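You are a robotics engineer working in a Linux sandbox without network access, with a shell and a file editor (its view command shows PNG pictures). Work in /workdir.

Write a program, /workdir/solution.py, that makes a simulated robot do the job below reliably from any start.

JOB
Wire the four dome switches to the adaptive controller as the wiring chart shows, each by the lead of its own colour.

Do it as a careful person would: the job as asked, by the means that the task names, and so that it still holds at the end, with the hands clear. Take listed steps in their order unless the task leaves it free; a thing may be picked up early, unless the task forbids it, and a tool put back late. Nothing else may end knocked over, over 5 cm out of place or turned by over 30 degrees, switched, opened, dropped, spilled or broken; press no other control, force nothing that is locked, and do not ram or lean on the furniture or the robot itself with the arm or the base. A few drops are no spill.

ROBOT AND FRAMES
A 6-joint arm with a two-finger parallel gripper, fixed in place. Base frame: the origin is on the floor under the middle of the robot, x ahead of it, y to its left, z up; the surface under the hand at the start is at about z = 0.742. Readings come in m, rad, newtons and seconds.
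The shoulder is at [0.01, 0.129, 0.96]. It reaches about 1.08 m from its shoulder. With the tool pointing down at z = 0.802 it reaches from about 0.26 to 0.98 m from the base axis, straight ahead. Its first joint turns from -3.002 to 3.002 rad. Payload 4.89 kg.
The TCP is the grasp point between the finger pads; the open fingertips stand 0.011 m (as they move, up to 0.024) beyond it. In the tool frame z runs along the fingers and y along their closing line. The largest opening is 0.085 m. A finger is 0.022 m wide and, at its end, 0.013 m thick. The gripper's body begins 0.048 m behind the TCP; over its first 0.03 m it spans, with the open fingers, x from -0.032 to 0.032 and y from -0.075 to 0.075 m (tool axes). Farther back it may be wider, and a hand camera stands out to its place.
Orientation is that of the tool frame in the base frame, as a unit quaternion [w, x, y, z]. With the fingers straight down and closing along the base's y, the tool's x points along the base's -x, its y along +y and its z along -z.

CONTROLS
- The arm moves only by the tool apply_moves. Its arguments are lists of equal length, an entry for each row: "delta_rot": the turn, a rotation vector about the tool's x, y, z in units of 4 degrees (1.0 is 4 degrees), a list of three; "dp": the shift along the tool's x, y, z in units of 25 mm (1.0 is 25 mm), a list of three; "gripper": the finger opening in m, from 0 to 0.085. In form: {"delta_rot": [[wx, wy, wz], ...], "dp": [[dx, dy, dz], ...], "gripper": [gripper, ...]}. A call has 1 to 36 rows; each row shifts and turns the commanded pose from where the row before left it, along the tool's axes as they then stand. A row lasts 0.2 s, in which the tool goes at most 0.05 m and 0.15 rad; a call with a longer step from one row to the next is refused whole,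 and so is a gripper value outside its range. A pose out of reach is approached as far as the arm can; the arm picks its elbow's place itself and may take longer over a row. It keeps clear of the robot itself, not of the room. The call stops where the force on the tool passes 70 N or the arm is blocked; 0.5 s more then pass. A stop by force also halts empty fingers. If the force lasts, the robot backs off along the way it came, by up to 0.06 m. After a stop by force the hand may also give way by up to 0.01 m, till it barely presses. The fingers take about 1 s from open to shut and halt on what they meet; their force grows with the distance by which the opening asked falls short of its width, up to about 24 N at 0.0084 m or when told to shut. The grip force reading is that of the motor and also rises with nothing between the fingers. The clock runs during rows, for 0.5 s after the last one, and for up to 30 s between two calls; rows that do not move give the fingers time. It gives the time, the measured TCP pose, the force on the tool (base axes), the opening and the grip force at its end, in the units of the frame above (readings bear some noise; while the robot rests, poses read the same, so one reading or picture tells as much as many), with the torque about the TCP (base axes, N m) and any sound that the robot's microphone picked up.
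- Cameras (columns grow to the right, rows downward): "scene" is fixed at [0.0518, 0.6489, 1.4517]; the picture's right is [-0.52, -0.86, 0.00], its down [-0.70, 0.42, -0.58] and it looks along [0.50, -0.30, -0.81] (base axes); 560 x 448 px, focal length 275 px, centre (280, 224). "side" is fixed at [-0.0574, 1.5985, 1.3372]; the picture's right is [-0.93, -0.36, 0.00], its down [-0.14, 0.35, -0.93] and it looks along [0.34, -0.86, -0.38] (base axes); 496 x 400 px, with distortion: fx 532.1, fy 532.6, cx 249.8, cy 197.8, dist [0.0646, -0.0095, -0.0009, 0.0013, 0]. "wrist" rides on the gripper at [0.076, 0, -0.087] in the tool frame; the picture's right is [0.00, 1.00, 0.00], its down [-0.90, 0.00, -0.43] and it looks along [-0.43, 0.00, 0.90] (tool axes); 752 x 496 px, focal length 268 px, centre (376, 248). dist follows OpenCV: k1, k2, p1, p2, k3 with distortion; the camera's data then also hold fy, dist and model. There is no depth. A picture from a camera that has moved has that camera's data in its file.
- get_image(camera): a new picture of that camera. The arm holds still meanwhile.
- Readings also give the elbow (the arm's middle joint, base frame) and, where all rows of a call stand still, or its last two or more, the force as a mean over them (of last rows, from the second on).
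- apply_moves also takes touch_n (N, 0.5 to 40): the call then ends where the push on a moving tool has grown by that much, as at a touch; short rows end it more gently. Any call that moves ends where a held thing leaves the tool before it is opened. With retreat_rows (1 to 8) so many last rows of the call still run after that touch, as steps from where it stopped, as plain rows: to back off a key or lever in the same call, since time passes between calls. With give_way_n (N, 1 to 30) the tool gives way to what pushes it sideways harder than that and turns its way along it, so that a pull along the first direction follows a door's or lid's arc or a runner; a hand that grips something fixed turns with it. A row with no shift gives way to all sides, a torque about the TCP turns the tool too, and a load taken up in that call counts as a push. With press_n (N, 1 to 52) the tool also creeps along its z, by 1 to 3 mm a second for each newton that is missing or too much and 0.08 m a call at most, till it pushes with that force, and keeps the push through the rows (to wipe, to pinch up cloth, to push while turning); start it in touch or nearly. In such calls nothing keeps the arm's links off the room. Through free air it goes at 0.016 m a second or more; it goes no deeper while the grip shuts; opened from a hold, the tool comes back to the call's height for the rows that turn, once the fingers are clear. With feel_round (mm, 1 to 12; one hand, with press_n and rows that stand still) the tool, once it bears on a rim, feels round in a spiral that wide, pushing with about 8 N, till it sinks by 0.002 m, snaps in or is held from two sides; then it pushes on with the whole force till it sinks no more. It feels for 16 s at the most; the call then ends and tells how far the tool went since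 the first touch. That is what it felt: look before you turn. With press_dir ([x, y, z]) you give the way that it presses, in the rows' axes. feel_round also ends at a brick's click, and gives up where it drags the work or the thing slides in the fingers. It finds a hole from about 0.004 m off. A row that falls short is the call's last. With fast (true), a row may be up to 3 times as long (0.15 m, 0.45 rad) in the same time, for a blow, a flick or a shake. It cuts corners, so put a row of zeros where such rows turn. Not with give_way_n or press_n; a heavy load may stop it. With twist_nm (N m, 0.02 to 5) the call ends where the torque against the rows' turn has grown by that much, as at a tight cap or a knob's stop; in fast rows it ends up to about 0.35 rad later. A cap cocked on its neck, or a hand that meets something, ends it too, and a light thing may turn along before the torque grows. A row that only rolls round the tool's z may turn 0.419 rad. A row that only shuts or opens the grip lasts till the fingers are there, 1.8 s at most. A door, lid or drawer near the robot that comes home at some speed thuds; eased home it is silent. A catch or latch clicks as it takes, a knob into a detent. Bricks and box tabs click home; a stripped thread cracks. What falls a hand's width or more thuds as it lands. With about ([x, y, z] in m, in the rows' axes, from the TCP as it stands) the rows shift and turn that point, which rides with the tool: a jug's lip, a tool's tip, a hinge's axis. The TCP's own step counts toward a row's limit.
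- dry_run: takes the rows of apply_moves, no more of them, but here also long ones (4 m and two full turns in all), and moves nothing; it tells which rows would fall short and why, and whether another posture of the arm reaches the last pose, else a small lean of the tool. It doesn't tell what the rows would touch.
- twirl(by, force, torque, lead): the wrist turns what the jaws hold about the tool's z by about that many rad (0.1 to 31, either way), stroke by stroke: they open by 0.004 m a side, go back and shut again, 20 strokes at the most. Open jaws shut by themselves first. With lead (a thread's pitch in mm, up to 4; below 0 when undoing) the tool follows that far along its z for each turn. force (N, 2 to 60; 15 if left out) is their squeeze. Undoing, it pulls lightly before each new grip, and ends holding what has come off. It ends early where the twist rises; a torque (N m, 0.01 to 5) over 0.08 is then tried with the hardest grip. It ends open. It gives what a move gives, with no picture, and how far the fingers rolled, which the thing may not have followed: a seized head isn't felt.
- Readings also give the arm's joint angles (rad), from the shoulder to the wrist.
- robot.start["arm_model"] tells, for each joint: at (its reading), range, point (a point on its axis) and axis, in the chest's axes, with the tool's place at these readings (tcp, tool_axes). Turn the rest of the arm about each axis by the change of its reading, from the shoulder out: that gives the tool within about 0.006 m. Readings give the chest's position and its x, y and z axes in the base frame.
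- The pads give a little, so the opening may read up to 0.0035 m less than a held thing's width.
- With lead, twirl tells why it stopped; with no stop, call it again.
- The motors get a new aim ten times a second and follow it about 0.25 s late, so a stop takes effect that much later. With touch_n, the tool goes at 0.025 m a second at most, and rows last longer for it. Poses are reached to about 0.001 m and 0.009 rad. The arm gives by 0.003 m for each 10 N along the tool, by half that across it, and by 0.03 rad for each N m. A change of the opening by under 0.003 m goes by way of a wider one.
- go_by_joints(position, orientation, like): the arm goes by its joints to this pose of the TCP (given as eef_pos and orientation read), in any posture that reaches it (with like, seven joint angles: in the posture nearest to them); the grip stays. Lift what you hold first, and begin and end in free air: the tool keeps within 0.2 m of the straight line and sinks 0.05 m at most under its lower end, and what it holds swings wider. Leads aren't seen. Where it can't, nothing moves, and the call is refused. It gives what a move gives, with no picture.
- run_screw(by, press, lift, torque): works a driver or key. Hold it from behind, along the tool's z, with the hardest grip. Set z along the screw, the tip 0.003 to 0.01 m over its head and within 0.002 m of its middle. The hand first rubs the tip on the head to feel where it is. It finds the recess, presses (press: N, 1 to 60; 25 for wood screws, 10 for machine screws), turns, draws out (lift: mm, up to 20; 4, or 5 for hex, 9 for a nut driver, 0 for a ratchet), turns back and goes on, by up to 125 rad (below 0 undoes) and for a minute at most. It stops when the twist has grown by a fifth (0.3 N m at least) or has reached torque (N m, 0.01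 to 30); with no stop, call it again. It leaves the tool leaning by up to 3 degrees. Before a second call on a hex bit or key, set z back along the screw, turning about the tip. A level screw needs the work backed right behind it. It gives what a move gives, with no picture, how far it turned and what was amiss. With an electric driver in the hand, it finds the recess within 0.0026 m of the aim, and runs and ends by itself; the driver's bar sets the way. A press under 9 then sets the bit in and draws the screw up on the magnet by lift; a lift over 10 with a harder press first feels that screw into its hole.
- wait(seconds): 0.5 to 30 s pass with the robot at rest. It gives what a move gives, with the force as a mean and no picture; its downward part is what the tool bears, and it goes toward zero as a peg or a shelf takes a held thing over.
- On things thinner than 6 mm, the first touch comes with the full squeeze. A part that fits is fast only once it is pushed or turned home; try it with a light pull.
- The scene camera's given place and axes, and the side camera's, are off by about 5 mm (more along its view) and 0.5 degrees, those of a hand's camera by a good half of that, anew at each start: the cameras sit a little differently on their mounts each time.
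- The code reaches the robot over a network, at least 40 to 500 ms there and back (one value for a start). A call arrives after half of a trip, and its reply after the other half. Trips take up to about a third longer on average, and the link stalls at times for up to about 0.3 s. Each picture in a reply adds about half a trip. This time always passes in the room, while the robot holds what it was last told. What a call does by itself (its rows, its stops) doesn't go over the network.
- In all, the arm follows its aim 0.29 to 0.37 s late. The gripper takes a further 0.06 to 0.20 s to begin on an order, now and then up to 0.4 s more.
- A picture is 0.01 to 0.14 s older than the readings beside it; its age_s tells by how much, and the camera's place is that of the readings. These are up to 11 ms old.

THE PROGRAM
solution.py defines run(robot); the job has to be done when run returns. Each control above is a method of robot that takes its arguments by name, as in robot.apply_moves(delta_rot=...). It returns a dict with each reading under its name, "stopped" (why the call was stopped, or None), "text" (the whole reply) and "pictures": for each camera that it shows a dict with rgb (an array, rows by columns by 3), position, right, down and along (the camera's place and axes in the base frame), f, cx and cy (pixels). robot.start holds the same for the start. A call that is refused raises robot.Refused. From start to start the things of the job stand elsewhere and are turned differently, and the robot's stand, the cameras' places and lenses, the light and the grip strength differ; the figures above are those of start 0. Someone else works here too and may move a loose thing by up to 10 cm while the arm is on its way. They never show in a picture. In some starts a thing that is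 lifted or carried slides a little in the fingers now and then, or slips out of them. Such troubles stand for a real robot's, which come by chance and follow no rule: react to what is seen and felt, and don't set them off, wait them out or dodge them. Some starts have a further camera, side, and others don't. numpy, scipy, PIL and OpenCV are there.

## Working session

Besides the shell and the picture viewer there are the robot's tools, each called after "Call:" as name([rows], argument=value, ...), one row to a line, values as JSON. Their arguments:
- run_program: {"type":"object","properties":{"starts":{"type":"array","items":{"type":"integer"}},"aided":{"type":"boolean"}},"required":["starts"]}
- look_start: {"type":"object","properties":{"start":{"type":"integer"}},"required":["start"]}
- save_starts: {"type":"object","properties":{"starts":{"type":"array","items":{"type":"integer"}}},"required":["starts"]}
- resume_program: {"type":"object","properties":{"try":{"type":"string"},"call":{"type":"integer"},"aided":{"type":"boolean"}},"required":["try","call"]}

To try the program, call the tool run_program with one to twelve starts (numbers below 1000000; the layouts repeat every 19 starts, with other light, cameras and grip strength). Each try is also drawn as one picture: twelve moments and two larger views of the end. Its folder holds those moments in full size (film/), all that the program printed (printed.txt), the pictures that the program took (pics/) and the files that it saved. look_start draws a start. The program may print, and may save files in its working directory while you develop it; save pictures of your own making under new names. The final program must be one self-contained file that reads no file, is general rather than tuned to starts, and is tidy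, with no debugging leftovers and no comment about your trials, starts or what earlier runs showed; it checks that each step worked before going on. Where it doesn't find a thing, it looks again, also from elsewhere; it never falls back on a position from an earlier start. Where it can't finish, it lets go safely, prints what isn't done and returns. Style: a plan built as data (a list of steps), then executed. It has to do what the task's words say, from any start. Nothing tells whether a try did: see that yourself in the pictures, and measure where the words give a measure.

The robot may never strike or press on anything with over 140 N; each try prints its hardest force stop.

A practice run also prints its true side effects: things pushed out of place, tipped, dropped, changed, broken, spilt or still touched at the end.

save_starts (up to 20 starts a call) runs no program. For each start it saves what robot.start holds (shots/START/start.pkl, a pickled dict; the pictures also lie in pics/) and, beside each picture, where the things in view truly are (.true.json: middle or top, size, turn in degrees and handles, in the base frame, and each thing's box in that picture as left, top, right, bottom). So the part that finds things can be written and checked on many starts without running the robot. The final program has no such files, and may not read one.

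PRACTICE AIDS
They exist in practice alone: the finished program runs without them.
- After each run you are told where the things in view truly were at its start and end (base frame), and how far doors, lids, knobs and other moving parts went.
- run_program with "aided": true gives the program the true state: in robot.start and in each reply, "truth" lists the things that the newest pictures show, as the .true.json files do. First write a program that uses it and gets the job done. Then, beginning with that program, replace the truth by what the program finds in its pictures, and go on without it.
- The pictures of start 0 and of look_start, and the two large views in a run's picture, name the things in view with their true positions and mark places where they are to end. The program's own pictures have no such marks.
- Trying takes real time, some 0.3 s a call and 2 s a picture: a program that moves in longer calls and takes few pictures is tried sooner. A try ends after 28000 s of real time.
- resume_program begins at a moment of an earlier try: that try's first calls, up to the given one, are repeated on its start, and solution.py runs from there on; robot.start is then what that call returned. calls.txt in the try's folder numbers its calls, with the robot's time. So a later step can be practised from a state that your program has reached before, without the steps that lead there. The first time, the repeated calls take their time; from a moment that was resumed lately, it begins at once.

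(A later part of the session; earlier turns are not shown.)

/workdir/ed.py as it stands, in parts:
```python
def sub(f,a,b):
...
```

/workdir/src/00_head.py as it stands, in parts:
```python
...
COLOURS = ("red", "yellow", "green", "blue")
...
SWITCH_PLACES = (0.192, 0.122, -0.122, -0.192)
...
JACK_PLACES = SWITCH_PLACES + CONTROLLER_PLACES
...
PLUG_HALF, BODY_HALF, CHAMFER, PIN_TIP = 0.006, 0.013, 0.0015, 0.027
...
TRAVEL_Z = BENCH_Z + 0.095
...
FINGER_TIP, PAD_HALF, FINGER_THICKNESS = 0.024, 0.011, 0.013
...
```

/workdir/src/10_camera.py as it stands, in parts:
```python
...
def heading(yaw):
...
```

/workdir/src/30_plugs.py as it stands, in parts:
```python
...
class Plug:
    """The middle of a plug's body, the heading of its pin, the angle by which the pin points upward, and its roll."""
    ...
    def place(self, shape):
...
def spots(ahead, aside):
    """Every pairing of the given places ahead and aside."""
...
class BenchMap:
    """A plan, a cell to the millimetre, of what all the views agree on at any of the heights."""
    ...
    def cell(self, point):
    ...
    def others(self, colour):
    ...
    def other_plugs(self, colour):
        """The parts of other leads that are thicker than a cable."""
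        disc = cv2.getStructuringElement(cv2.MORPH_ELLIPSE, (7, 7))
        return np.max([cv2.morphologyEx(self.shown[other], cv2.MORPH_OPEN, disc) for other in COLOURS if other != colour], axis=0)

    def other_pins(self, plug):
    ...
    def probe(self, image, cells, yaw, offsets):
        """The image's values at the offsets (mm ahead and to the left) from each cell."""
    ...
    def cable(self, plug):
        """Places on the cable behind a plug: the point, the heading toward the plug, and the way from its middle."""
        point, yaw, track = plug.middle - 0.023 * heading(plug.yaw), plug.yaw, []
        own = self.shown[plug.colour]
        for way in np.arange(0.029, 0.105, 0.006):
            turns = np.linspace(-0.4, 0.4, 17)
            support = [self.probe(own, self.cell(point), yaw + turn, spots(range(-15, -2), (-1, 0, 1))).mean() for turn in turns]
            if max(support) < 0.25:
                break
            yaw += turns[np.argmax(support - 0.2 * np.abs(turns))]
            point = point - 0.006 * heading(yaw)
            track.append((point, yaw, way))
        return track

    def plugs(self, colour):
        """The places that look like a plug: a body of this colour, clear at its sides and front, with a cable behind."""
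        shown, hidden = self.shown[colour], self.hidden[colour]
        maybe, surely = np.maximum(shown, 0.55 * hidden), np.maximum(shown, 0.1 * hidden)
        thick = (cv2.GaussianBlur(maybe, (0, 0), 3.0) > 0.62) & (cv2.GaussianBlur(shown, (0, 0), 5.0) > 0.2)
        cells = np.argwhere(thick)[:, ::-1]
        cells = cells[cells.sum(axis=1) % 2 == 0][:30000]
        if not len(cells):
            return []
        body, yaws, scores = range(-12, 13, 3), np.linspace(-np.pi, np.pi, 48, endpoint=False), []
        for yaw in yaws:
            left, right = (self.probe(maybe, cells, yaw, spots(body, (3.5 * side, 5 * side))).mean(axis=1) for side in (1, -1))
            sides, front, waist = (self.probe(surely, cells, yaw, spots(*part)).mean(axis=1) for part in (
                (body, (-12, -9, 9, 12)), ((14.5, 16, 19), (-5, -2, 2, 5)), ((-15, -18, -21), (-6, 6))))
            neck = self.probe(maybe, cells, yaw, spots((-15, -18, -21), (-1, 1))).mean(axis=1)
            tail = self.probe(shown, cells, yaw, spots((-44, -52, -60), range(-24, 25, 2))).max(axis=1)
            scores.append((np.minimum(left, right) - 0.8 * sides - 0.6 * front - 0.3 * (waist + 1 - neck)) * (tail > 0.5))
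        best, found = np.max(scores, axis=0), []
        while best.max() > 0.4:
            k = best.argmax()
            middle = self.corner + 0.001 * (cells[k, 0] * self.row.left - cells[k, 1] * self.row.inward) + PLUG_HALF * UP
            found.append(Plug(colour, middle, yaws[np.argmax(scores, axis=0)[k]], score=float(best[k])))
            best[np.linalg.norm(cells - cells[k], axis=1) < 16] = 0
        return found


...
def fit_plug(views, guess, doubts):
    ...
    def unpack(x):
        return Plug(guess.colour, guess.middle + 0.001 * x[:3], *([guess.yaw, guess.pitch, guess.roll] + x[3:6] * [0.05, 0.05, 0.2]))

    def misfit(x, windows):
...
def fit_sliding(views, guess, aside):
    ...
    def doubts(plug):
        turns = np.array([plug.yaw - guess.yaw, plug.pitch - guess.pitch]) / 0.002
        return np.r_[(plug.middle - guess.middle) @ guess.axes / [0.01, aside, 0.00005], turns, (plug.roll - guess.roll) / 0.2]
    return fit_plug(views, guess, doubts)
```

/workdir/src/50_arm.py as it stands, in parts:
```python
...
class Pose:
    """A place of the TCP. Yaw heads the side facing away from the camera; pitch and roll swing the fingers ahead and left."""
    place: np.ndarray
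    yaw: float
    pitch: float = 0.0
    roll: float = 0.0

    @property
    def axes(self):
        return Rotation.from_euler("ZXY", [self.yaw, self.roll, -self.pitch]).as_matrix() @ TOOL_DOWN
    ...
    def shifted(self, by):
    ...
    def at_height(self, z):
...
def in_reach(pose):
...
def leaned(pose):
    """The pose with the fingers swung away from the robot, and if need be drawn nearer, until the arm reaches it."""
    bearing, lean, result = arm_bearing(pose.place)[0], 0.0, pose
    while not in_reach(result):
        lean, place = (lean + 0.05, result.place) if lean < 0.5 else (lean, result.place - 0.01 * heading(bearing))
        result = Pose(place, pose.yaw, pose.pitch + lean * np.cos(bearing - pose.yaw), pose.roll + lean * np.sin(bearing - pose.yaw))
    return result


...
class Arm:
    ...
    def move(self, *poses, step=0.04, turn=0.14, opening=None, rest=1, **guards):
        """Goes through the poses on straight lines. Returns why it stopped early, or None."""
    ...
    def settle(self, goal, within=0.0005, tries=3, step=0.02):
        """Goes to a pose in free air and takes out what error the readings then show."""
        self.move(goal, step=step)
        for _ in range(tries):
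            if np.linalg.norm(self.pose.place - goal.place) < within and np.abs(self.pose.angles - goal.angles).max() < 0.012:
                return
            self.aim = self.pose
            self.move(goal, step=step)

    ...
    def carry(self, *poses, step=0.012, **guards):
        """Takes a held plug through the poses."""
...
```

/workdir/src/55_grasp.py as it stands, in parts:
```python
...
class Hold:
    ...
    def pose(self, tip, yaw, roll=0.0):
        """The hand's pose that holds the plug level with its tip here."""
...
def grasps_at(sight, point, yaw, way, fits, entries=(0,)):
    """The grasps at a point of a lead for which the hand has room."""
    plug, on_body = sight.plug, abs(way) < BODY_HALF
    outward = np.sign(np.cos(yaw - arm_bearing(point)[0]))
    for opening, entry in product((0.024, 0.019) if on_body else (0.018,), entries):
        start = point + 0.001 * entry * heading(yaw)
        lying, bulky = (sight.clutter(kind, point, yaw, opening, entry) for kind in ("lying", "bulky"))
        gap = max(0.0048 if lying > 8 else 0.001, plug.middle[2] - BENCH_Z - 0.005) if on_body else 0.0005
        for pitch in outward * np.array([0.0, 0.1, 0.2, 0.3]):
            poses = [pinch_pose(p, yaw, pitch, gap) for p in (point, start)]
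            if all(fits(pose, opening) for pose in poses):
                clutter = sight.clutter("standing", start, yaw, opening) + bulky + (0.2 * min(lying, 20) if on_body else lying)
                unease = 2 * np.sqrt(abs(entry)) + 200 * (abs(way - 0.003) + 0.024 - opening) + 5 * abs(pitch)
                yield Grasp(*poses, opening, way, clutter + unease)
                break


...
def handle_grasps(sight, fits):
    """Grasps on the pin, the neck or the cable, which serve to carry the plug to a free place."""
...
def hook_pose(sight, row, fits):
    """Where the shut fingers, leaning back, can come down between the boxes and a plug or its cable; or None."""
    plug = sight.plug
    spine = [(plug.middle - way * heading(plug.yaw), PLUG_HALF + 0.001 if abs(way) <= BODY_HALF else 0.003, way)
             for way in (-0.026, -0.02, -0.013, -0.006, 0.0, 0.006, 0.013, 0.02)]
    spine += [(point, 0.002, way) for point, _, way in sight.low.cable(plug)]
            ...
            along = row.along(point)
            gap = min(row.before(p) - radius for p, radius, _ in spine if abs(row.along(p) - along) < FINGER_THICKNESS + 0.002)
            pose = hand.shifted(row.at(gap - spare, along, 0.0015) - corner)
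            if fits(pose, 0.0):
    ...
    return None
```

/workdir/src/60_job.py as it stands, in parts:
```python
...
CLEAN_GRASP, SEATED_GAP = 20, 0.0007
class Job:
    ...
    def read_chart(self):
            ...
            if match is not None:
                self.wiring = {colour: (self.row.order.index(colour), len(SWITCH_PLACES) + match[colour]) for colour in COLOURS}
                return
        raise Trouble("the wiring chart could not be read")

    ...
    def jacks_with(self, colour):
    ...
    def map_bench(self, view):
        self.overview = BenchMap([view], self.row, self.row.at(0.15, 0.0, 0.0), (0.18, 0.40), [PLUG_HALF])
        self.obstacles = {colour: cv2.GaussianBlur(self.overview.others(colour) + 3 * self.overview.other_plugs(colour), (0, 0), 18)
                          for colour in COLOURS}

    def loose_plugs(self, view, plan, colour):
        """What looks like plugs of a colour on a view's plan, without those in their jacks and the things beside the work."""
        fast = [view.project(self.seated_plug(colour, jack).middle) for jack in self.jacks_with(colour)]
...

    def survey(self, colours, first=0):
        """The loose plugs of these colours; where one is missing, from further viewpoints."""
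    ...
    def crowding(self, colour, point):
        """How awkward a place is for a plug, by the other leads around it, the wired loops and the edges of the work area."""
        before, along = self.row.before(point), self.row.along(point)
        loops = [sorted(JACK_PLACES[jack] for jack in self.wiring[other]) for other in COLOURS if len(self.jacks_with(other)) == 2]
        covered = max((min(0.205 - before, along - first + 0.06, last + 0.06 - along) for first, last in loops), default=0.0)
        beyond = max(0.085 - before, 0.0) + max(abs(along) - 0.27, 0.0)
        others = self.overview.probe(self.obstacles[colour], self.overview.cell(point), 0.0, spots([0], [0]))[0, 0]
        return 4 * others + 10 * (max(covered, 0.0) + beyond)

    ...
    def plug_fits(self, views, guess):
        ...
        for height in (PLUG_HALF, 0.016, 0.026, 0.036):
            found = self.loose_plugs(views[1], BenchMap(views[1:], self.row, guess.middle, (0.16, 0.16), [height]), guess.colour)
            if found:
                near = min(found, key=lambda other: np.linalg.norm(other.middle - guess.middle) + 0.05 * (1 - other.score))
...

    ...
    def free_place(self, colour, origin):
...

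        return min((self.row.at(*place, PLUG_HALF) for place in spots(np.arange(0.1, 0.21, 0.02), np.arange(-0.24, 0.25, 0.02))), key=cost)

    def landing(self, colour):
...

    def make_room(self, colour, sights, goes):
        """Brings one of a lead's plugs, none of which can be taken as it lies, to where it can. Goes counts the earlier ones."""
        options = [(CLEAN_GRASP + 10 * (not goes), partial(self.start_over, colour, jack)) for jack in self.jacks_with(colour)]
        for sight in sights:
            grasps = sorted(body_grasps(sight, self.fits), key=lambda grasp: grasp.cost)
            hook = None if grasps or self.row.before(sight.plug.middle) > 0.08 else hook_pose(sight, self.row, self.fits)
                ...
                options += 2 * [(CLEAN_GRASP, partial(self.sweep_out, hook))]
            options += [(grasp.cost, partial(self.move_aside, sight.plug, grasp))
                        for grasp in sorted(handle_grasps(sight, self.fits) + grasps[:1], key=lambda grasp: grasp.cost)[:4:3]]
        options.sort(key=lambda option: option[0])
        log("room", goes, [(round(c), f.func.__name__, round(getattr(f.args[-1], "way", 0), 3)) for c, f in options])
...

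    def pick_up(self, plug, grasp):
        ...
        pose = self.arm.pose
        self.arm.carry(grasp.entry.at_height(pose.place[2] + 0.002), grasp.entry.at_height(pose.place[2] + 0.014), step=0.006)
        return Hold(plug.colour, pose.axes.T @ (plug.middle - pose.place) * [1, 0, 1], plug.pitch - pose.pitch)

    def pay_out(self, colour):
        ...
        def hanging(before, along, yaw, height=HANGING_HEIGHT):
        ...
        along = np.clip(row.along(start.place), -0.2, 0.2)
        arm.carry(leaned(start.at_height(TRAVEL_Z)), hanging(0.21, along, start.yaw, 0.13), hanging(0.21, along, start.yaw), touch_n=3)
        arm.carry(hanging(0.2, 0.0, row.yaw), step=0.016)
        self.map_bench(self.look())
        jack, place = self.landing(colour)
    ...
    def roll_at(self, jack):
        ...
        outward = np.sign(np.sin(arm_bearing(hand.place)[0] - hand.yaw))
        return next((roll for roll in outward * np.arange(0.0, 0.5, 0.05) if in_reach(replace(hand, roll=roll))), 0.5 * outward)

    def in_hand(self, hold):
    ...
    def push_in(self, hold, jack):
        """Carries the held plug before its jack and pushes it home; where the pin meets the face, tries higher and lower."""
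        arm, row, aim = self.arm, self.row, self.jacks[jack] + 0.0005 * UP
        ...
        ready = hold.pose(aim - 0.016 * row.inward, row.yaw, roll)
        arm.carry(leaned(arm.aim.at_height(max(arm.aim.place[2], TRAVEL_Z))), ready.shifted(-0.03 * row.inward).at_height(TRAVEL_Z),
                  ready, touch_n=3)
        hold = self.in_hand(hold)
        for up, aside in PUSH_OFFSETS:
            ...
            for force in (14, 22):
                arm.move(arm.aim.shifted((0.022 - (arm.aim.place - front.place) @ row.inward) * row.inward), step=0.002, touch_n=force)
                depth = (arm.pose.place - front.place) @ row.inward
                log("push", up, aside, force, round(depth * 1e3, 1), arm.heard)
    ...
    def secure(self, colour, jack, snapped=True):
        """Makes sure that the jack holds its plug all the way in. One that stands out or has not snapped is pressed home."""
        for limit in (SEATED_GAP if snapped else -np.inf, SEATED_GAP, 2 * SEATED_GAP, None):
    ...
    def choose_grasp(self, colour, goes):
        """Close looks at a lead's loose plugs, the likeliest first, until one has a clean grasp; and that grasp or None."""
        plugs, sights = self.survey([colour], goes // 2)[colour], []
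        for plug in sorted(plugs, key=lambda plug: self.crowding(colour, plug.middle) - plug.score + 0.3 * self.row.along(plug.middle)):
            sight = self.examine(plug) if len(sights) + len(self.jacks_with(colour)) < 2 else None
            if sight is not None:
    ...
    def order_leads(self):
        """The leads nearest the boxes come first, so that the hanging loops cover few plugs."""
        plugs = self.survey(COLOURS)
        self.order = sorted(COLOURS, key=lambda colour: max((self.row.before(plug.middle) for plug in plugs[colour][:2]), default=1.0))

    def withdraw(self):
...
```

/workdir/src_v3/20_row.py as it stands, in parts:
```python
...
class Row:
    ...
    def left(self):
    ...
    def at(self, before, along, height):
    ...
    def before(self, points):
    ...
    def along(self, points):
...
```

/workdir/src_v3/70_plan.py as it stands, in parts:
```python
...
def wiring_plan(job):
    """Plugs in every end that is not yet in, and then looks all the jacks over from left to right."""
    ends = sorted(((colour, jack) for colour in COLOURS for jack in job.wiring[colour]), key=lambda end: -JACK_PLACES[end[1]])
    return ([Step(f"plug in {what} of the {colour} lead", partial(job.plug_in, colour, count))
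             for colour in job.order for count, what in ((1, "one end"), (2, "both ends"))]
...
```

```bash
cd /workdir && python3 - <<'E'
from ed import sub
f='src/30_plugs.py'
sub(f,'''        return np.max([cv2.morphologyEx(self.shown[other], cv2.MORPH_OPEN, disc) for other in COLOURS if other != colour], axis=0)
''','''        thick = [cv2.morphologyEx(self.shown[other], cv2.MORPH_OPEN, disc) for other in COLOURS if other != colour]
        return np.max(thick, axis=0)
''')
sub(f,'''        own = self.shown[plug.colour]
        for way in np.arange(0.029, 0.105, 0.006):
            turns = np.linspace(-0.4, 0.4, 17)
            support = [self.probe(own, self.cell(point), yaw + turn, spots(range(-15, -2), (-1, 0, 1))).mean() for turn in turns]
''','''        own, behind, turns = self.shown[plug.colour], spots(range(-15, -2), (-1, 0, 1)), np.linspace(-0.4, 0.4, 17)
        for way in np.arange(0.029, 0.105, 0.006):
            support = [self.probe(own, self.cell(point), yaw + turn, behind).mean() for turn in turns]
''')
sub(f,'''            left, right = (self.probe(maybe, cells, yaw, spots(body, (3.5 * side, 5 * side))).mean(axis=1) for side in (1, -1))
''','''            left, right = (self.probe(maybe, cells, yaw, spots(body, edge)).mean(axis=1) for edge in ((3.5, 5), (-3.5, -5)))
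''')
sub(f,'''        return Plug(guess.colour, guess.middle + 0.001 * x[:3], *([guess.yaw, guess.pitch, guess.roll] + x[3:6] * [0.05, 0.05, 0.2]))
''','''        angles = [guess.yaw, guess.pitch, guess.roll] + x[3:6] * [0.05, 0.05, 0.2]
        return Plug(guess.colour, guess.middle + 0.001 * x[:3], *angles)
''')
sub(f,'''        turns = np.array([plug.yaw - guess.yaw, plug.pitch - guess.pitch]) / 0.002
        return np.r_[(plug.middle - guess.middle) @ guess.axes / [0.01, aside, 0.00005], turns, (plug.roll - guess.roll) / 0.2]
''','''        shifts = (plug.middle - guess.middle) @ guess.axes / [0.01, aside, 0.00005]
        turns = np.array([plug.yaw - guess.yaw, plug.pitch - guess.pitch, plug.roll - guess.roll]) / [0.002, 0.002, 0.2]
        return np.concatenate([shifts, turns])

''')
f='src/50_arm.py'
sub(f,'''Yaw heads the side facing away from the camera; pitch and roll swing the fingers ahead and left."""''','''Yaw heads the side away from the camera; pitch and roll swing the fingers ahead and left."""''')
sub(f,'''        result = Pose(place, pose.yaw, pose.pitch + lean * np.cos(bearing - pose.yaw), pose.roll + lean * np.sin(bearing - pose.yaw))
''','''        ahead, left, _ = lean * heading(bearing - pose.yaw)
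        result = Pose(place, pose.yaw, pose.pitch + ahead, pose.roll + left)
''')
sub(f,'''            if np.linalg.norm(self.pose.place - goal.place) < within and np.abs(self.pose.angles - goal.angles).max() < 0.012:
''','''            off, askew = np.linalg.norm(self.pose.place - goal.place), np.abs(self.pose.angles - goal.angles).max()
            if off < within and askew < 0.012:
''')
f='src/55_grasp.py'
sub(f,'''                clutter = sight.clutter("standing", start, yaw, opening) + bulky + (0.2 * min(lying, 20) if on_body else lying)
''','''                standing = sight.clutter("standing", start, yaw, opening)
                clutter = standing + bulky + (0.2 * min(lying, 20) if on_body else lying)
''')
sub(f,'''            gap = min(row.before(p) - radius for p, radius, _ in spine if abs(row.along(p) - along) < FINGER_THICKNESS + 0.002)
''','''            gap = min(row.before(part) - radius for part, radius, _ in spine
                      if abs(row.along(part) - along) < FINGER_THICKNESS + 0.002)
''')
f='src/60_job.py'
sub(f,'''                self.wiring = {colour: (self.row.order.index(colour), len(SWITCH_PLACES) + match[colour]) for colour in COLOURS}
''','''                self.wiring = {colour: (switch, len(SWITCH_PLACES) + match[colour])
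                               for switch, colour in enumerate(self.row.order)}
''')
sub(f,'''        self.overview = BenchMap([view], self.row, self.row.at(0.15, 0.0, 0.0), (0.18, 0.40), [PLUG_HALF])
        self.obstacles = {colour: cv2.GaussianBlur(self.overview.others(colour) + 3 * self.overview.other_plugs(colour), (0, 0), 18)
''','''        plan = self.overview = BenchMap([view], self.row, self.row.at(0.15, 0.0, 0.0), (0.18, 0.40), [PLUG_HALF])
        self.obstacles = {colour: cv2.GaussianBlur(plan.others(colour) + 3 * plan.other_plugs(colour), (0, 0), 18)
''')
sub(f,'''What looks like plugs of a colour on a view's plan, without those in their jacks and the things beside the work.''','''The likely plugs of a colour on a view's plan, without those in their jacks and the things beside the work.''')
sub(f,'''How awkward a place is for a plug, by the other leads around it, the wired loops and the edges of the work area.''','''How awkward a place is for a plug, by the other leads, the wired loops and the edges of the work area.''')
sub(f,'''        loops = [sorted(JACK_PLACES[jack] for jack in self.wiring[other]) for other in COLOURS if len(self.jacks_with(other)) == 2]
        covered = max((min(0.205 - before, along - first + 0.06, last + 0.06 - along) for first, last in loops), default=0.0)
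''','''        wired = [other for other in COLOURS if len(self.jacks_with(other)) == 2]
        loops = [sorted(JACK_PLACES[jack] for jack in self.wiring[other]) for other in wired]
        covered = max([0.0] + [min(0.205 - before, along - first + 0.06, last + 0.06 - along) for first, last in loops])
''')
sub(f,'''10 * (max(covered, 0.0) + beyond)''','''10 * (covered + beyond)''')
sub(f,'''            found = self.loose_plugs(views[1], BenchMap(views[1:], self.row, guess.middle, (0.16, 0.16), [height]), guess.colour)
''','''            plan = BenchMap(views[1:], self.row, guess.middle, (0.16, 0.16), [height])
            found = self.loose_plugs(views[1], plan, guess.colour)
''')
sub(f,'''        return min((self.row.at(*place, PLUG_HALF) for place in spots(np.arange(0.1, 0.21, 0.02), np.arange(-0.24, 0.25, 0.02))), key=cost)
''','''        places = spots(np.arange(0.1, 0.21, 0.02), np.arange(-0.24, 0.25, 0.02))
        return min((self.row.at(*place, PLUG_HALF) for place in places), key=cost)
''')
sub(f,'''    def make_room(self, colour, sights, goes):
        """Brings one of a lead's plugs, none of which can be taken as it lies, to where it can. Goes counts the earlier ones."""
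        options = [(CLEAN_GRASP + 10 * (not goes), partial(self.start_over, colour, jack)) for jack in self.jacks_with(colour)]
''','''    def make_room(self, colour, sights, goes):
        """Brings a plug that cannot be taken as it lies to where it can, by another means after each earlier go."""
        options = [(CLEAN_GRASP + 10 * (not goes), partial(self.start_over, colour, jack))
                   for jack in self.jacks_with(colour)]
''')
sub(f,'''            options += [(grasp.cost, partial(self.move_aside, sight.plug, grasp))
                        for grasp in sorted(handle_grasps(sight, self.fits) + grasps[:1], key=lambda grasp: grasp.cost)[:4:3]]
''','''            handles = sorted(handle_grasps(sight, self.fits) + grasps[:1], key=lambda grasp: grasp.cost)
            options += [(grasp.cost, partial(self.move_aside, sight.plug, grasp)) for grasp in handles[:4:3]]
''')
sub(f,'''        self.arm.carry(grasp.entry.at_height(pose.place[2] + 0.002), grasp.entry.at_height(pose.place[2] + 0.014), step=0.006)
''','''        self.arm.carry(*(grasp.entry.at_height(pose.place[2] + lift) for lift in (0.002, 0.014)), step=0.006)
''')
sub(f,'''        arm.carry(leaned(start.at_height(TRAVEL_Z)), hanging(0.21, along, start.yaw, 0.13), hanging(0.21, along, start.yaw), touch_n=3)
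''','''        arm.carry(leaned(start.at_height(TRAVEL_Z)), hanging(0.21, along, start.yaw, 0.13), hanging(0.21, along, start.yaw),
                  touch_n=3)
''')
sub(f,'''        return next((roll for roll in outward * np.arange(0.0, 0.5, 0.05) if in_reach(replace(hand, roll=roll))), 0.5 * outward)
''','''        rolls = outward * np.arange(0.0, 0.5, 0.05)
        return next((roll for roll in rolls if in_reach(replace(hand, roll=roll))), 0.5 * outward)
''')
sub(f,'''Carries the held plug before its jack and pushes it home; where the pin meets the face, tries higher and lower.''','''Carries the held plug before its jack and pushes it home; if the pin meets the face, tries all round.''')
sub(f,'''        arm.carry(leaned(arm.aim.at_height(max(arm.aim.place[2], TRAVEL_Z))), ready.shifted(-0.03 * row.inward).at_height(TRAVEL_Z),
                  ready, touch_n=3)
''','''        arm.carry(leaned(arm.aim.at_height(max(arm.aim.place[2], TRAVEL_Z))),
                  ready.shifted(-0.03 * row.inward).at_height(TRAVEL_Z), ready, touch_n=3)
''')
sub(f,'''                arm.move(arm.aim.shifted((0.022 - (arm.aim.place - front.place) @ row.inward) * row.inward), step=0.002, touch_n=force)
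''','''                stroke = 0.022 - (arm.aim.place - front.place) @ row.inward
                arm.move(arm.aim.shifted(stroke * row.inward), step=0.002, touch_n=force)
''')
sub(f,'''Makes sure that the jack holds its plug all the way in. One that stands out or has not snapped is pressed home.''','''Makes sure that a plug is all the way in its jack. One that stands out or has not snapped is pressed home.''')
sub(f,'''        plugs, sights = self.survey([colour], goes // 2)[colour], []
        for plug in sorted(plugs, key=lambda plug: self.crowding(colour, plug.middle) - plug.score + 0.3 * self.row.along(plug.middle)):
''','''        def awkward(plug):
            return self.crowding(colour, plug.middle) - plug.score + 0.3 * self.row.along(plug.middle)

        sights = []
        for plug in sorted(self.survey([colour], goes // 2)[colour], key=awkward):
''')
sub(f,'''        plugs = self.survey(COLOURS)
        self.order = sorted(COLOURS, key=lambda colour: max((self.row.before(plug.middle) for plug in plugs[colour][:2]), default=1.0))
''','''        farthest = {colour: max((self.row.before(plug.middle) for plug in plugs[:2]), default=1.0)
                    for colour, plugs in self.survey(COLOURS).items()}
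        self.order = sorted(COLOURS, key=farthest.get)
''')
f='src/70_plan.py'
sub(f,'''    ends = sorted(((colour, jack) for colour in COLOURS for jack in job.wiring[colour]), key=lambda end: -JACK_PLACES[end[1]])
''','''    ends = [(colour, jack) for colour in COLOURS for jack in job.wiring[colour]]
    ends.sort(key=lambda end: -JACK_PLACES[end[1]])
''')
E
awk 'length>124{print FILENAME":"FNR": "$0}' src/*.py | grep -v ' log('; ./mk.sh dev; python3 t_pin.py | grep start
```

```text
018_start51 67 [(0.0, 0.024, np.float64(57.6), np.float64(0.0)), (0.0, 0.019, np.float64(58.6), np.float64(0.0)), (0.0, 0.024, np.float64(64.5), np.float64(0.012)), (0.0, 0.019, np.float64(65.5), np.float64(0.012))]
018_start43 96 [(0.003, 0.024, np.float64(0.0), np.float64(0.0)), (0.0, 0.024, np.float64(0.6), np.float64(0.0)), (0.003, 0.019, np.float64(1.0), np.float64(0.0)), (0.008, 0.024, np.float64(1.0), np.float64(0.0))]
018_start44 229 [(0.0, 0.024, np.float64(0.6), np.float64(0.0)), (0.0, 0.019, np.float64(1.6), np.float64(0.0)), (0.003, 0.024, np.float64(2.0), np.float64(0.0)), (0.003, 0.019, np.float64(3.0), np.float64(0.0))]
018_start44 292 [(0.003, 0.024, np.float64(9.8), np.float64(0.024)), (0.008, 0.024, np.float64(9.9), np.float64(0.012)), (0.008, 0.019, np.float64(9.9), np.float64(0.012)), (0.0, 0.024, np.float64(10.4), np.float64(0.024))]
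```

Call:
run_program(starts=[133,135,138,139,143,144,146,147,157,158,160,164])

```text
start 133: the program ran to its end; ended at 731 s after 301 calls; force stops 0; side effects: none; picture: runs/020_start133/film.png
truly, at the start (base frame, m): green lead middle [0.38, 0.595, 0.744]; green plug middle [0.349, 0.786, 0.748], turned -76.0 degrees; green plug middle [0.411, 0.403, 0.748], turned -83.0 degrees; red lead middle [0.286, 0.594, 0.744]; red plug middle [0.261, 0.786, 0.748], turned -93.0 degrees; red plug middle [0.312, 0.402, 0.748], turned -94.0 degrees; blue lead middle [0.329, 0.525, 0.744]; blue plug middle [0.323, 0.72, 0.748], turned -100.0 degrees; blue plug middle [0.316, 0.333, 0.748], turned -65.0 degrees; yellow lead middle [0.421, 0.509, 0.744]; yellow plug middle [0.412, 0.703, 0.748], turned -111.0 degrees; yellow plug middle [0.429, 0.315, 0.748], turned -64.0 degrees
truly, at the end (base frame, m): green lead middle [0.372, 0.442, 0.756]; green plug middle [0.463, 0.333, 0.774], turned -111.0 degrees; green plug middle [0.463, 0.525, 0.774], turned 81.0 degrees; red lead middle [0.368, 0.562, 0.757]; red plug middle [0.463, 0.647, 0.774], turned -88.0 degrees; red plug middle [0.463, 0.465, 0.774], turned -103.0 degrees; blue lead middle [0.365, 0.494, 0.756]; blue plug middle [0.463, 0.403, 0.774], turned 137.0 degrees; blue plug middle [0.463, 0.555, 0.774], turned -14.0 degrees; yellow lead middle [0.366, 0.644, 0.755]; yellow plug middle [0.463, 0.717, 0.774], turned -115.0 degrees; yellow plug middle [0.463, 0.585, 0.774], turned 91.0 degrees; wiring chart middle [0.72, 0.57, 0.875], turned -98.0 degrees; green arcade button middle [0.464, 0.841, 0.759], turned 90.0 degrees; white arcade button middle [0.527, 0.841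, 0.759], turned 90.0 degrees; encoder roller middle [0.506, 0.197, 0.76], turned -90.0 degrees
all four switches are wired as the chart shows

start 135: the program ran to its end; ended at 754 s after 328 calls; force stops 0; side effects: none; picture: runs/020_start135/film.png
truly, at the start (base frame, m): green lead middle [0.364, 0.588, 0.745]; green plug middle [0.41, 0.776, 0.748], turned -85.0 degrees; green plug middle [0.307, 0.404, 0.748], turned -167.0 degrees; red lead middle [0.348, 0.552, 0.744]; red plug middle [0.351, 0.744, 0.748], turned -108.0 degrees; red plug middle [0.341, 0.36, 0.748], turned -86.0 degrees; blue lead middle [0.369, 0.422, 0.744]; blue plug middle [0.408, 0.612, 0.748], turned -99.0 degrees; blue plug middle [0.328, 0.232, 0.748], turned -88.0 degrees; yellow lead middle [0.472, 0.469, 0.744]; yellow plug middle [0.466, 0.663, 0.748], turned -112.0 degrees; yellow plug middle [0.477, 0.275, 0.748], turned -65.0 degrees; encoder roller middle [0.556, 0.097, 0.76], turned -90.0 degrees; encoder roller middle [0.556, 0.148, 0.76], turned -90.0 degrees; brass idler roller middle [0.55, 0.046, 0.76], turned -90.0 degrees; trackball leaflet middle [0.759, 0.0, 0.875], turned -90.0 degrees
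truly, at the end (base frame, m): green lead middle [0.42, 0.392, 0.758]; green plug middle [0.513, 0.283, 0.774], turned 180.0 degrees; green plug middle [0.512, 0.475, 0.774], turned 144.0 degrees; red lead middle [0.419, 0.514, 0.755]; red plug middle [0.513, 0.597, 0.774], turned -100.0 degrees; red plug middle [0.513, 0.415, 0.774], turned 123.0 degrees; blue lead middle [0.414, 0.442, 0.755]; blue plug middle [0.513, 0.353, 0.774], turned -9.0 degrees; blue plug middle [0.513, 0.505, 0.774], turned 84.0 degrees; yellow lead middle [0.414, 0.591, 0.755]; yellow plug middle [0.513, 0.667, 0.774], turned -91.0 degrees; yellow plug middle [0.513, 0.535, 0.774], turned -90.0 degrees; wiring chart middle [0.783, 0.454, 0.875], turned -88.0 degrees; green arcade button middle [0.514, 0.791, 0.759], turned 90.0 degrees; white arcade button middle [0.577, 0.791, 0.759], turned 90.0 degrees; white arcade button middle [0.514, 0.853, 0.759], turned 90.0 degrees
all four switches are wired as the chart shows

start 138: the program ran to its end; ended at 685 s after 272 calls; force stops 0; side effects: none; picture: runs/020_start138/film.png
truly, at the start (base frame, m): green lead middle [0.354, 0.651, 0.744]; green plug middle [0.358, 0.845, 0.748], turned -87.0 degrees; green plug middle [0.35, 0.457, 0.748], turned -94.0 degrees; red lead middle [0.457, 0.654, 0.745]; red plug middle [0.5, 0.844, 0.748], turned -103.0 degrees; red plug middle [0.41, 0.466, 0.748], turned 175.0 degrees; blue lead middle [0.522, 0.507, 0.744]; blue plug middle [0.526, 0.701, 0.748], turned -103.0 degrees; blue plug middle [0.517, 0.313, 0.748], turned -77.0 degrees; yellow lead middle [0.458, 0.586, 0.744]; yellow plug middle [0.432, 0.777, 0.748], turned -113.0 degrees; yellow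 plug middle [0.481, 0.394, 0.748], turned -61.0 degrees; blue screwdriver middle [0.435, 0.24, 0.757], turned 0.0 degrees
truly, at the end (base frame, m): green lead middle [0.47, 0.493, 0.759]; green plug middle [0.563, 0.383, 0.774], turned -177.0 degrees; green plug middle [0.563, 0.575, 0.774], turned 159.0 degrees; red lead middle [0.469, 0.617, 0.756]; red plug middle [0.562, 0.697, 0.774], turned -22.0 degrees; red plug middle [0.563, 0.515, 0.774], turned -172.0 degrees; blue lead middle [0.465, 0.543, 0.754]; blue plug middle [0.563, 0.453, 0.774], turned -33.0 degrees; blue plug middle [0.563, 0.605, 0.774], turned 149.0 degrees; yellow lead middle [0.461, 0.709, 0.754]; yellow plug middle [0.563, 0.635, 0.774], turned -26.0 degrees; yellow plug middle [0.563, 0.767, 0.774], turned -90.0 degrees; wiring chart middle [0.815, 0.618, 0.875], turned -99.0 degrees; green arcade button middle [0.564, 0.891, 0.759], turned 90.0 degrees; white arcade button middle [0.627, 0.891, 0.759], turned 90.0 degrees; encoder roller middle [0.606, 0.248, 0.76], turned -90.0 degrees
all four switches are wired as the chart shows

start 139: the program ran to its end; ended at 697 s after 314 calls; force stops 0; side effects: none; picture: runs/020_start139/film.png
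truly, at the start (base frame, m): green lead middle [0.321, 0.508, 0.744]; green plug middle [0.313, 0.702, 0.748], turned -83.0 degrees; green plug middle [0.329, 0.314, 0.748], turned -90.0 degrees; red lead middle [0.425, 0.655, 0.744]; red plug middle [0.426, 0.849, 0.748], turned -101.0 degrees; red plug middle [0.423, 0.461, 0.748], turned -86.0 degrees; blue lead middle [0.495, 0.611, 0.744]; blue plug middle [0.491, 0.805, 0.748], turned -104.0 degrees; blue plug middle [0.498, 0.417, 0.748], turned -75.0 degrees; yellow lead middle [0.453, 0.492, 0.744]; yellow plug middle [0.494, 0.682, 0.748], turned -103.0 degrees; yellow plug middle [0.411, 0.303, 0.748], turned -68.0 degrees; encoder roller middle [0.556, 0.196, 0.76], turned -90.0 degrees; brass idler roller middle [0.55, 0.145, 0.76], turned -90.0 degrees; encoder roller middle [0.556, 0.247, 0.76], turned -90.0 degrees; red ball middle [0.586, 0.077, 0.775], turned 90.0 degrees
truly, at the end (base frame, m): green lead middle [0.42, 0.491, 0.758]; green plug middle [0.513, 0.383, 0.774], turned -145.0 degrees; green plug middle [0.513, 0.575, 0.774], turned 36.0 degrees; red lead middle [0.419, 0.613, 0.755]; red plug middle [0.513, 0.515, 0.774], turned 117.0 degrees; red plug middle [0.512, 0.697, 0.774], turned 133.0 degrees; blue lead middle [0.417, 0.54, 0.753]; blue plug middle [0.513, 0.605, 0.774], turned -76.0 degrees; blue plug middle [0.513, 0.453, 0.774], turned -91.0 degrees; yellow lead middle [0.412, 0.715, 0.756]; yellow plug middle [0.513, 0.635, 0.774], turned 80.0 degrees; yellow plug middle [0.513, 0.767, 0.774], turned 143.0 degrees; wiring chart middle [0.747, 0.632, 0.875], turned -99.0 degrees; green arcade button middle [0.514, 0.891, 0.759], turned 90.0 degrees; white arcade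 button middle [0.577, 0.891, 0.759], turned 90.0 degrees; encoder roller middle [0.556, 0.247, 0.76], turned -90.0 degrees
all four switches are wired as the chart shows

start 143: the program ran to its end; ended at 630 s after 270 calls; force stops 0; side effects: none; picture: runs/020_start143/film.png
truly, at the start (base frame, m): green lead middle [0.317, 0.641, 0.744]; green plug middle [0.303, 0.834, 0.748], turned -82.0 degrees; green plug middle [0.33, 0.447, 0.748], turned -89.0 degrees; red lead middle [0.466, 0.504, 0.744]; red plug middle [0.456, 0.697, 0.748], turned -98.0 degrees; red plug middle [0.474, 0.31, 0.748], turned -83.0 degrees; blue lead middle [0.393, 0.65, 0.744]; blue plug middle [0.404, 0.844, 0.748], turned -105.0 degrees; blue plug middle [0.381, 0.457, 0.748], turned -79.0 degrees; yellow lead middle [0.436, 0.661, 0.744]; yellow plug middle [0.46, 0.856, 0.748], turned -145.0 degrees; yellow plug middle [0.425, 0.469, 0.748], turned -46.0 degrees
truly, at the end (base frame, m): green lead middle [0.421, 0.492, 0.757]; green plug middle [0.513, 0.383, 0.774], turned -39.0 degrees; green plug middle [0.513, 0.575, 0.774], turned -92.0 degrees; red lead middle [0.425, 0.623, 0.754]; red plug middle [0.513, 0.515, 0.774], turned 87.0 degrees; red plug middle [0.513, 0.697, 0.774], turned -91.0 degrees; blue lead middle [0.415, 0.543, 0.755]; blue plug middle [0.513, 0.453, 0.774], turned 141.0 degrees; blue plug middle [0.513, 0.605, 0.774], turned -54.0 degrees; yellow lead middle [0.413, 0.688, 0.756]; yellow plug middle [0.513, 0.635, 0.774], turned -110.0 degrees; yellow plug middle [0.513, 0.767, 0.774], turned 72.0 degrees; wiring chart middle [0.751, 0.597, 0.875], turned -83.0 degrees; green arcade button middle [0.514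, 0.891, 0.759], turned 90.0 degrees; white arcade button middle [0.577, 0.891, 0.759], turned 90.0 degrees; encoder roller middle [0.556, 0.247, 0.76], turned -90.0 degrees
all four switches are wired as the chart shows

start 144: the program ran to its end; ended at 588 s after 267 calls; force stops 0; side effects: none; picture: runs/020_start144/film.png
truly, at the start (base frame, m): green lead middle [0.249, 0.541, 0.744]; green plug middle [0.264, 0.733, 0.748], turned -89.0 degrees; green plug middle [0.239, 0.348, 0.748], turned -108.0 degrees; red lead middle [0.273, 0.628, 0.745]; red plug middle [0.308, 0.819, 0.748], turned -163.0 degrees; red plug middle [0.236, 0.438, 0.748], turned -99.0 degrees; blue lead middle [0.416, 0.66, 0.744]; blue plug middle [0.391, 0.852, 0.748], turned -96.0 degrees; blue plug middle [0.441, 0.468, 0.748], turned -70.0 degrees; yellow lead middle [0.414, 0.503, 0.745]; yellow plug middle [0.423, 0.696, 0.748], turned -88.0 degrees; yellow plug middle [0.419, 0.308, 0.748], turned 92.0 degrees; blue screwdriver middle [0.335, 0.24, 0.757], turned 0.0 degrees
truly, at the end (base frame, m): green lead middle [0.371, 0.492, 0.757]; green plug middle [0.463, 0.383, 0.774], turned 157.0 degrees; green plug middle [0.463, 0.575, 0.774], turned 48.0 degrees; red lead middle [0.368, 0.618, 0.757]; red plug middle [0.463, 0.515, 0.774], turned -115.0 degrees; red plug middle [0.463, 0.697, 0.774], turned 54.0 degrees; blue lead middle [0.366, 0.537, 0.754]; blue plug middle [0.463, 0.605, 0.774], turned -159.0 degrees; blue plug middle [0.463, 0.453, 0.774], turned 27.0 degrees; yellow lead middle [0.362, 0.711, 0.754]; yellow plug middle [0.463, 0.635, 0.774], turned 75.0 degrees; yellow plug middle [0.463, 0.767, 0.774],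 turned 93.0 degrees; wiring chart middle [0.705, 0.62, 0.875], turned -95.0 degrees; green arcade button middle [0.464, 0.891, 0.759], turned 90.0 degrees; white arcade button middle [0.527, 0.891, 0.759], turned 90.0 degrees; encoder roller middle [0.506, 0.247, 0.76], turned -90.0 degrees
all four switches are wired as the chart shows

start 146: the program ran to its end; ended at 725 s after 323 calls; force stops 0; side effects: none; picture: runs/020_start146/film.png
truly, at the start (base frame, m): green lead middle [0.258, 0.703, 0.744]; green plug middle [0.267, 0.897, 0.748], turned -88.0 degrees; green plug middle [0.249, 0.509, 0.748], turned -95.0 degrees; red lead middle [0.287, 0.583, 0.744]; red plug middle [0.315, 0.775, 0.748], turned -106.0 degrees; red plug middle [0.258, 0.391, 0.748], turned -94.0 degrees; blue lead middle [0.335, 0.723, 0.744]; blue plug middle [0.309, 0.917, 0.748], turned -93.0 degrees; blue plug middle [0.344, 0.53, 0.748], turned -81.0 degrees; yellow lead middle [0.394, 0.705, 0.744]; yellow plug middle [0.41, 0.898, 0.748], turned -118.0 degrees; yellow plug middle [0.378, 0.512, 0.748], turned -71.0 degrees
truly, at the end (base frame, m): green lead middle [0.37, 0.543, 0.759]; green plug middle [0.463, 0.433, 0.774], turned 1.0 degrees; green plug middle [0.463, 0.625, 0.774], turned 133.0 degrees; red lead middle [0.366, 0.66, 0.756]; red plug middle [0.463, 0.565, 0.774], turned 177.0 degrees; red plug middle [0.463, 0.747, 0.774], turned 91.0 degrees; blue lead middle [0.364, 0.59, 0.755]; blue plug middle [0.463, 0.503, 0.774], turned 0.0 degrees; blue plug middle [0.462, 0.655, 0.774], turned -140.0 degrees; yellow lead middle [0.38, 0.759, 0.755]; yellow plug middle [0.463, 0.685, 0.774], turned 120.0 degrees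; yellow plug middle [0.463, 0.817, 0.774], turned -84.0 degrees; wiring chart middle [0.694, 0.695, 0.875], turned -93.0 degrees; green arcade button middle [0.464, 0.941, 0.759], turned 90.0 degrees; white arcade button middle [0.527, 0.941, 0.759], turned 90.0 degrees; encoder roller middle [0.506, 0.298, 0.76], turned -90.0 degrees
all four switches are wired as the chart shows

start 147: the program ran to its end; ended at 663 s after 289 calls; force stops 0; side effects: none; picture: runs/020_start147/film.png
truly, at the start (base frame, m): green lead middle [0.447, 0.678, 0.744]; green plug middle [0.506, 0.863, 0.748], turned -109.0 degrees; green plug middle [0.388, 0.493, 0.748], turned -124.0 degrees; red lead middle [0.442, 0.605, 0.745]; red plug middle [0.452, 0.794, 0.748], turned -53.0 degrees; red plug middle [0.44, 0.413, 0.748], turned -72.0 degrees; blue lead middle [0.582, 0.568, 0.744]; blue plug middle [0.586, 0.762, 0.748], turned -103.0 degrees; blue plug middle [0.578, 0.374, 0.748], turned -77.0 degrees; yellow lead middle [0.543, 0.493, 0.744]; yellow plug middle [0.557, 0.686, 0.748], turned -118.0 degrees; yellow plug middle [0.528, 0.299, 0.748], turned -71.0 degrees; blue screwdriver middle [0.485, 0.24, 0.757], turned 0.0 degrees; trackball housing middle [0.495, 0.12, 0.762], turned -90.0 degrees; encoder roller middle [0.656, 0.247, 0.76], turned -90.0 degrees; encoder roller middle [0.656, 0.196, 0.76], turned -90.0 degrees
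truly, at the end (base frame, m): green lead middle [0.521, 0.493, 0.758]; green plug middle [0.613, 0.383, 0.774], turned 159.0 degrees; green plug middle [0.613, 0.575, 0.774], turned 22.0 degrees; red lead middle [0.517, 0.615, 0.756]; red plug middle [0.613, 0.515, 0.774], turned -154.0 degrees; red plug middle [0.613, 0.697, 0.774], turned 63.0 degrees; blue lead middle [0.519, 0.533, 0.753]; blue plug middle [0.613, 0.605, 0.774], turned 29.0 degrees; blue plug middle [0.613, 0.453, 0.774], turned -65.0 degrees; yellow lead middle [0.512, 0.713, 0.754]; yellow plug middle [0.613, 0.635, 0.774], turned 79.0 degrees; yellow plug middle [0.613, 0.767, 0.774], turned -90.0 degrees; wiring chart middle [0.852, 0.663, 0.875], turned -81.0 degrees; green arcade button middle [0.614, 0.891, 0.759], turned 90.0 degrees; white arcade button middle [0.677, 0.891, 0.759], turned 90.0 degrees; encoder roller middle [0.656, 0.247, 0.76], turned -90.0 degrees
all four switches are wired as the chart shows

start 157: the program ran to its end; ended at 607 s after 275 calls; force stops 0; side effects: none; picture: runs/020_start157/film.png
truly, at the start (base frame, m): green lead middle [0.354, 0.651, 0.744]; green plug middle [0.359, 0.845, 0.748], turned -87.0 degrees; green plug middle [0.35, 0.457, 0.748], turned -94.0 degrees; red lead middle [0.457, 0.654, 0.745]; red plug middle [0.5, 0.844, 0.748], turned -103.0 degrees; red plug middle [0.411, 0.466, 0.748], turned 175.0 degrees; blue lead middle [0.522, 0.506, 0.744]; blue plug middle [0.526, 0.7, 0.748], turned -103.0 degrees; blue plug middle [0.518, 0.313, 0.748], turned -77.0 degrees; yellow lead middle [0.458, 0.586, 0.744]; yellow plug middle [0.432, 0.777, 0.748], turned -113.0 degrees; yellow plug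 middle [0.481, 0.393, 0.748], turned -61.0 degrees
truly, at the end (base frame, m): green lead middle [0.471, 0.493, 0.759]; green plug middle [0.563, 0.383, 0.774], turned -139.0 degrees; green plug middle [0.563, 0.575, 0.774], turned 38.0 degrees; red lead middle [0.47, 0.617, 0.756]; red plug middle [0.563, 0.697, 0.774], turned -113.0 degrees; red plug middle [0.563, 0.515, 0.774], turned 103.0 degrees; blue lead middle [0.465, 0.543, 0.754]; blue plug middle [0.563, 0.453, 0.774], turned -81.0 degrees; blue plug middle [0.563, 0.605, 0.774], turned -92.0 degrees; yellow lead middle [0.461, 0.709, 0.754]; yellow plug middle [0.563, 0.635, 0.774], turned 122.0 degrees; yellow plug middle [0.563, 0.767, 0.774], turned -90.0 degrees; wiring chart middle [0.815, 0.617, 0.875], turned -99.0 degrees; green arcade button middle [0.564, 0.891, 0.759], turned 90.0 degrees; white arcade button middle [0.627, 0.891, 0.759], turned 90.0 degrees; encoder roller middle [0.606, 0.247, 0.76], turned -90.0 degrees
all four switches are wired as the chart shows

start 158: the program ran to its end; ended at 765 s after 327 calls; force stops 0; side effects: none; picture: runs/020_start158/film.png
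truly, at the start (base frame, m): green lead middle [0.321, 0.508, 0.744]; green plug middle [0.313, 0.702, 0.748], turned -83.0 degrees; green plug middle [0.329, 0.314, 0.748], turned -90.0 degrees; red lead middle [0.425, 0.655, 0.744]; red plug middle [0.426, 0.849, 0.748], turned -101.0 degrees; red plug middle [0.423, 0.461, 0.748], turned -86.0 degrees; blue lead middle [0.495, 0.611, 0.744]; blue plug middle [0.491, 0.805, 0.748], turned -104.0 degrees; blue plug middle [0.498, 0.417, 0.748], turned -75.0 degrees; yellow lead middle [0.453, 0.492, 0.744]; yellow plug middle [0.494, 0.682, 0.748], turned -103.0 degrees; yellow plug middle [0.411, 0.303, 0.748], turned -68.0 degrees
truly, at the end (base frame, m): green lead middle [0.42, 0.491, 0.757]; green plug middle [0.513, 0.383, 0.774], turned -109.0 degrees; green plug middle [0.513, 0.575, 0.774], turned 169.0 degrees; red lead middle [0.42, 0.612, 0.755]; red plug middle [0.513, 0.515, 0.774], turned -10.0 degrees; red plug middle [0.513, 0.697, 0.774], turned 107.0 degrees; blue lead middle [0.415, 0.54, 0.753]; blue plug middle [0.513, 0.453, 0.774], turned 53.0 degrees; blue plug middle [0.513, 0.605, 0.774], turned 120.0 degrees; yellow lead middle [0.412, 0.715, 0.757]; yellow plug middle [0.513, 0.635, 0.774], turned -158.0 degrees; yellow plug middle [0.513, 0.767, 0.774], turned -14.0 degrees; wiring chart middle [0.747, 0.632, 0.875], turned -99.0 degrees; green arcade button middle [0.514, 0.891, 0.759], turned 90.0 degrees; white arcade button middle [0.577, 0.891, 0.759], turned 90.0 degrees; encoder roller middle [0.556, 0.247, 0.76], turned -90.0 degrees
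all four switches are wired as the chart shows

start 160: the program ran to its end; ended at 613 s after 272 calls; force stops 0; side effects: none; picture: runs/020_start160/film.png
truly, at the start (base frame, m): green lead middle [0.313, 0.6, 0.744]; green plug middle [0.308, 0.794, 0.748], turned -84.0 degrees; green plug middle [0.317, 0.406, 0.748], turned -91.0 degrees; red lead middle [0.443, 0.49, 0.745]; red plug middle [0.484, 0.675, 0.749], turned 161.0 degrees; red plug middle [0.408, 0.301, 0.748], turned -54.0 degrees; blue lead middle [0.392, 0.61, 0.744]; blue plug middle [0.383, 0.804, 0.748], turned -99.0 degrees; blue plug middle [0.401, 0.417, 0.748], turned -73.0 degrees; yellow lead middle [0.466, 0.631, 0.745]; yellow plug middle [0.495, 0.82, 0.748], turned -155.0 degrees; yellow plug middle [0.431, 0.444, 0.748], turned -94.0 degrees
truly, at the end (base frame, m): green lead middle [0.421, 0.493, 0.758]; green plug middle [0.513, 0.383, 0.774], turned 165.0 degrees; green plug middle [0.513, 0.575, 0.774], turned 51.0 degrees; red lead middle [0.418, 0.615, 0.755]; red plug middle [0.513, 0.515, 0.774], turned -84.0 degrees; red plug middle [0.513, 0.697, 0.774], turned 130.0 degrees; blue lead middle [0.415, 0.544, 0.755]; blue plug middle [0.513, 0.453, 0.774], turned 7.0 degrees; blue plug middle [0.513, 0.605, 0.774], turned 160.0 degrees; yellow lead middle [0.411, 0.703, 0.754]; yellow plug middle [0.513, 0.635, 0.774], turned -10.0 degrees; yellow plug middle [0.513, 0.767, 0.774], turned -156.0 degrees; wiring chart middle [0.754, 0.648, 0.875], turned -78.0 degrees; green arcade button middle [0.514, 0.891, 0.759], turned 90.0 degrees; white arcade button middle [0.577, 0.891, 0.759], turned 90.0 degrees; encoder roller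 middle [0.556, 0.247, 0.76], turned -90.0 degrees
all four switches are wired as the chart shows

start 164: the program ran to its end; ended at 591 s after 269 calls; force stops 0; side effects: none; picture: runs/020_start164/film.png
truly, at the start (base frame, m): green lead middle [0.325, 0.708, 0.744]; green plug middle [0.339, 0.901, 0.748], turned -90.0 degrees; green plug middle [0.311, 0.514, 0.748], turned -97.0 degrees; red lead middle [0.391, 0.701, 0.744]; red plug middle [0.404, 0.894, 0.748], turned -104.0 degrees; red plug middle [0.377, 0.507, 0.748], turned -89.0 degrees; blue lead middle [0.467, 0.55, 0.745]; blue plug middle [0.473, 0.738, 0.748], turned -99.0 degrees; blue plug middle [0.474, 0.359, 0.748], turned -94.0 degrees; yellow lead middle [0.468, 0.63, 0.746]; yellow plug middle [0.449, 0.82, 0.748], turned -134.0 degrees; yellow plug middle [0.481, 0.44, 0.75], turned -21.0 degrees
truly, at the end (base frame, m): green lead middle [0.42, 0.543, 0.758]; green plug middle [0.513, 0.433, 0.774], turned 68.0 degrees; green plug middle [0.513, 0.625, 0.774], turned 108.0 degrees; red lead middle [0.42, 0.667, 0.756]; red plug middle [0.513, 0.747, 0.774], turned 145.0 degrees; red plug middle [0.513, 0.565, 0.774], turned -98.0 degrees; blue lead middle [0.414, 0.59, 0.754]; blue plug middle [0.513, 0.503, 0.774], turned 59.0 degrees; blue plug middle [0.513, 0.655, 0.774], turned 111.0 degrees; yellow lead middle [0.415, 0.755, 0.755]; yellow plug middle [0.513, 0.817, 0.774], turned 90.0 degrees; yellow plug middle [0.513, 0.685, 0.774], turned -102.0 degrees; wiring chart middle [0.754, 0.641, 0.875], turned -82.0 degrees; green arcade button middle [0.514, 0.941, 0.759], turned 90.0 degrees; white arcade button middle [0.577, 0.941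, 0.759], turned 90.0 degrees; encoder roller middle [0.556, 0.298, 0.76], turned -90.0 degrees
all four switches are wired as the chart shows
```

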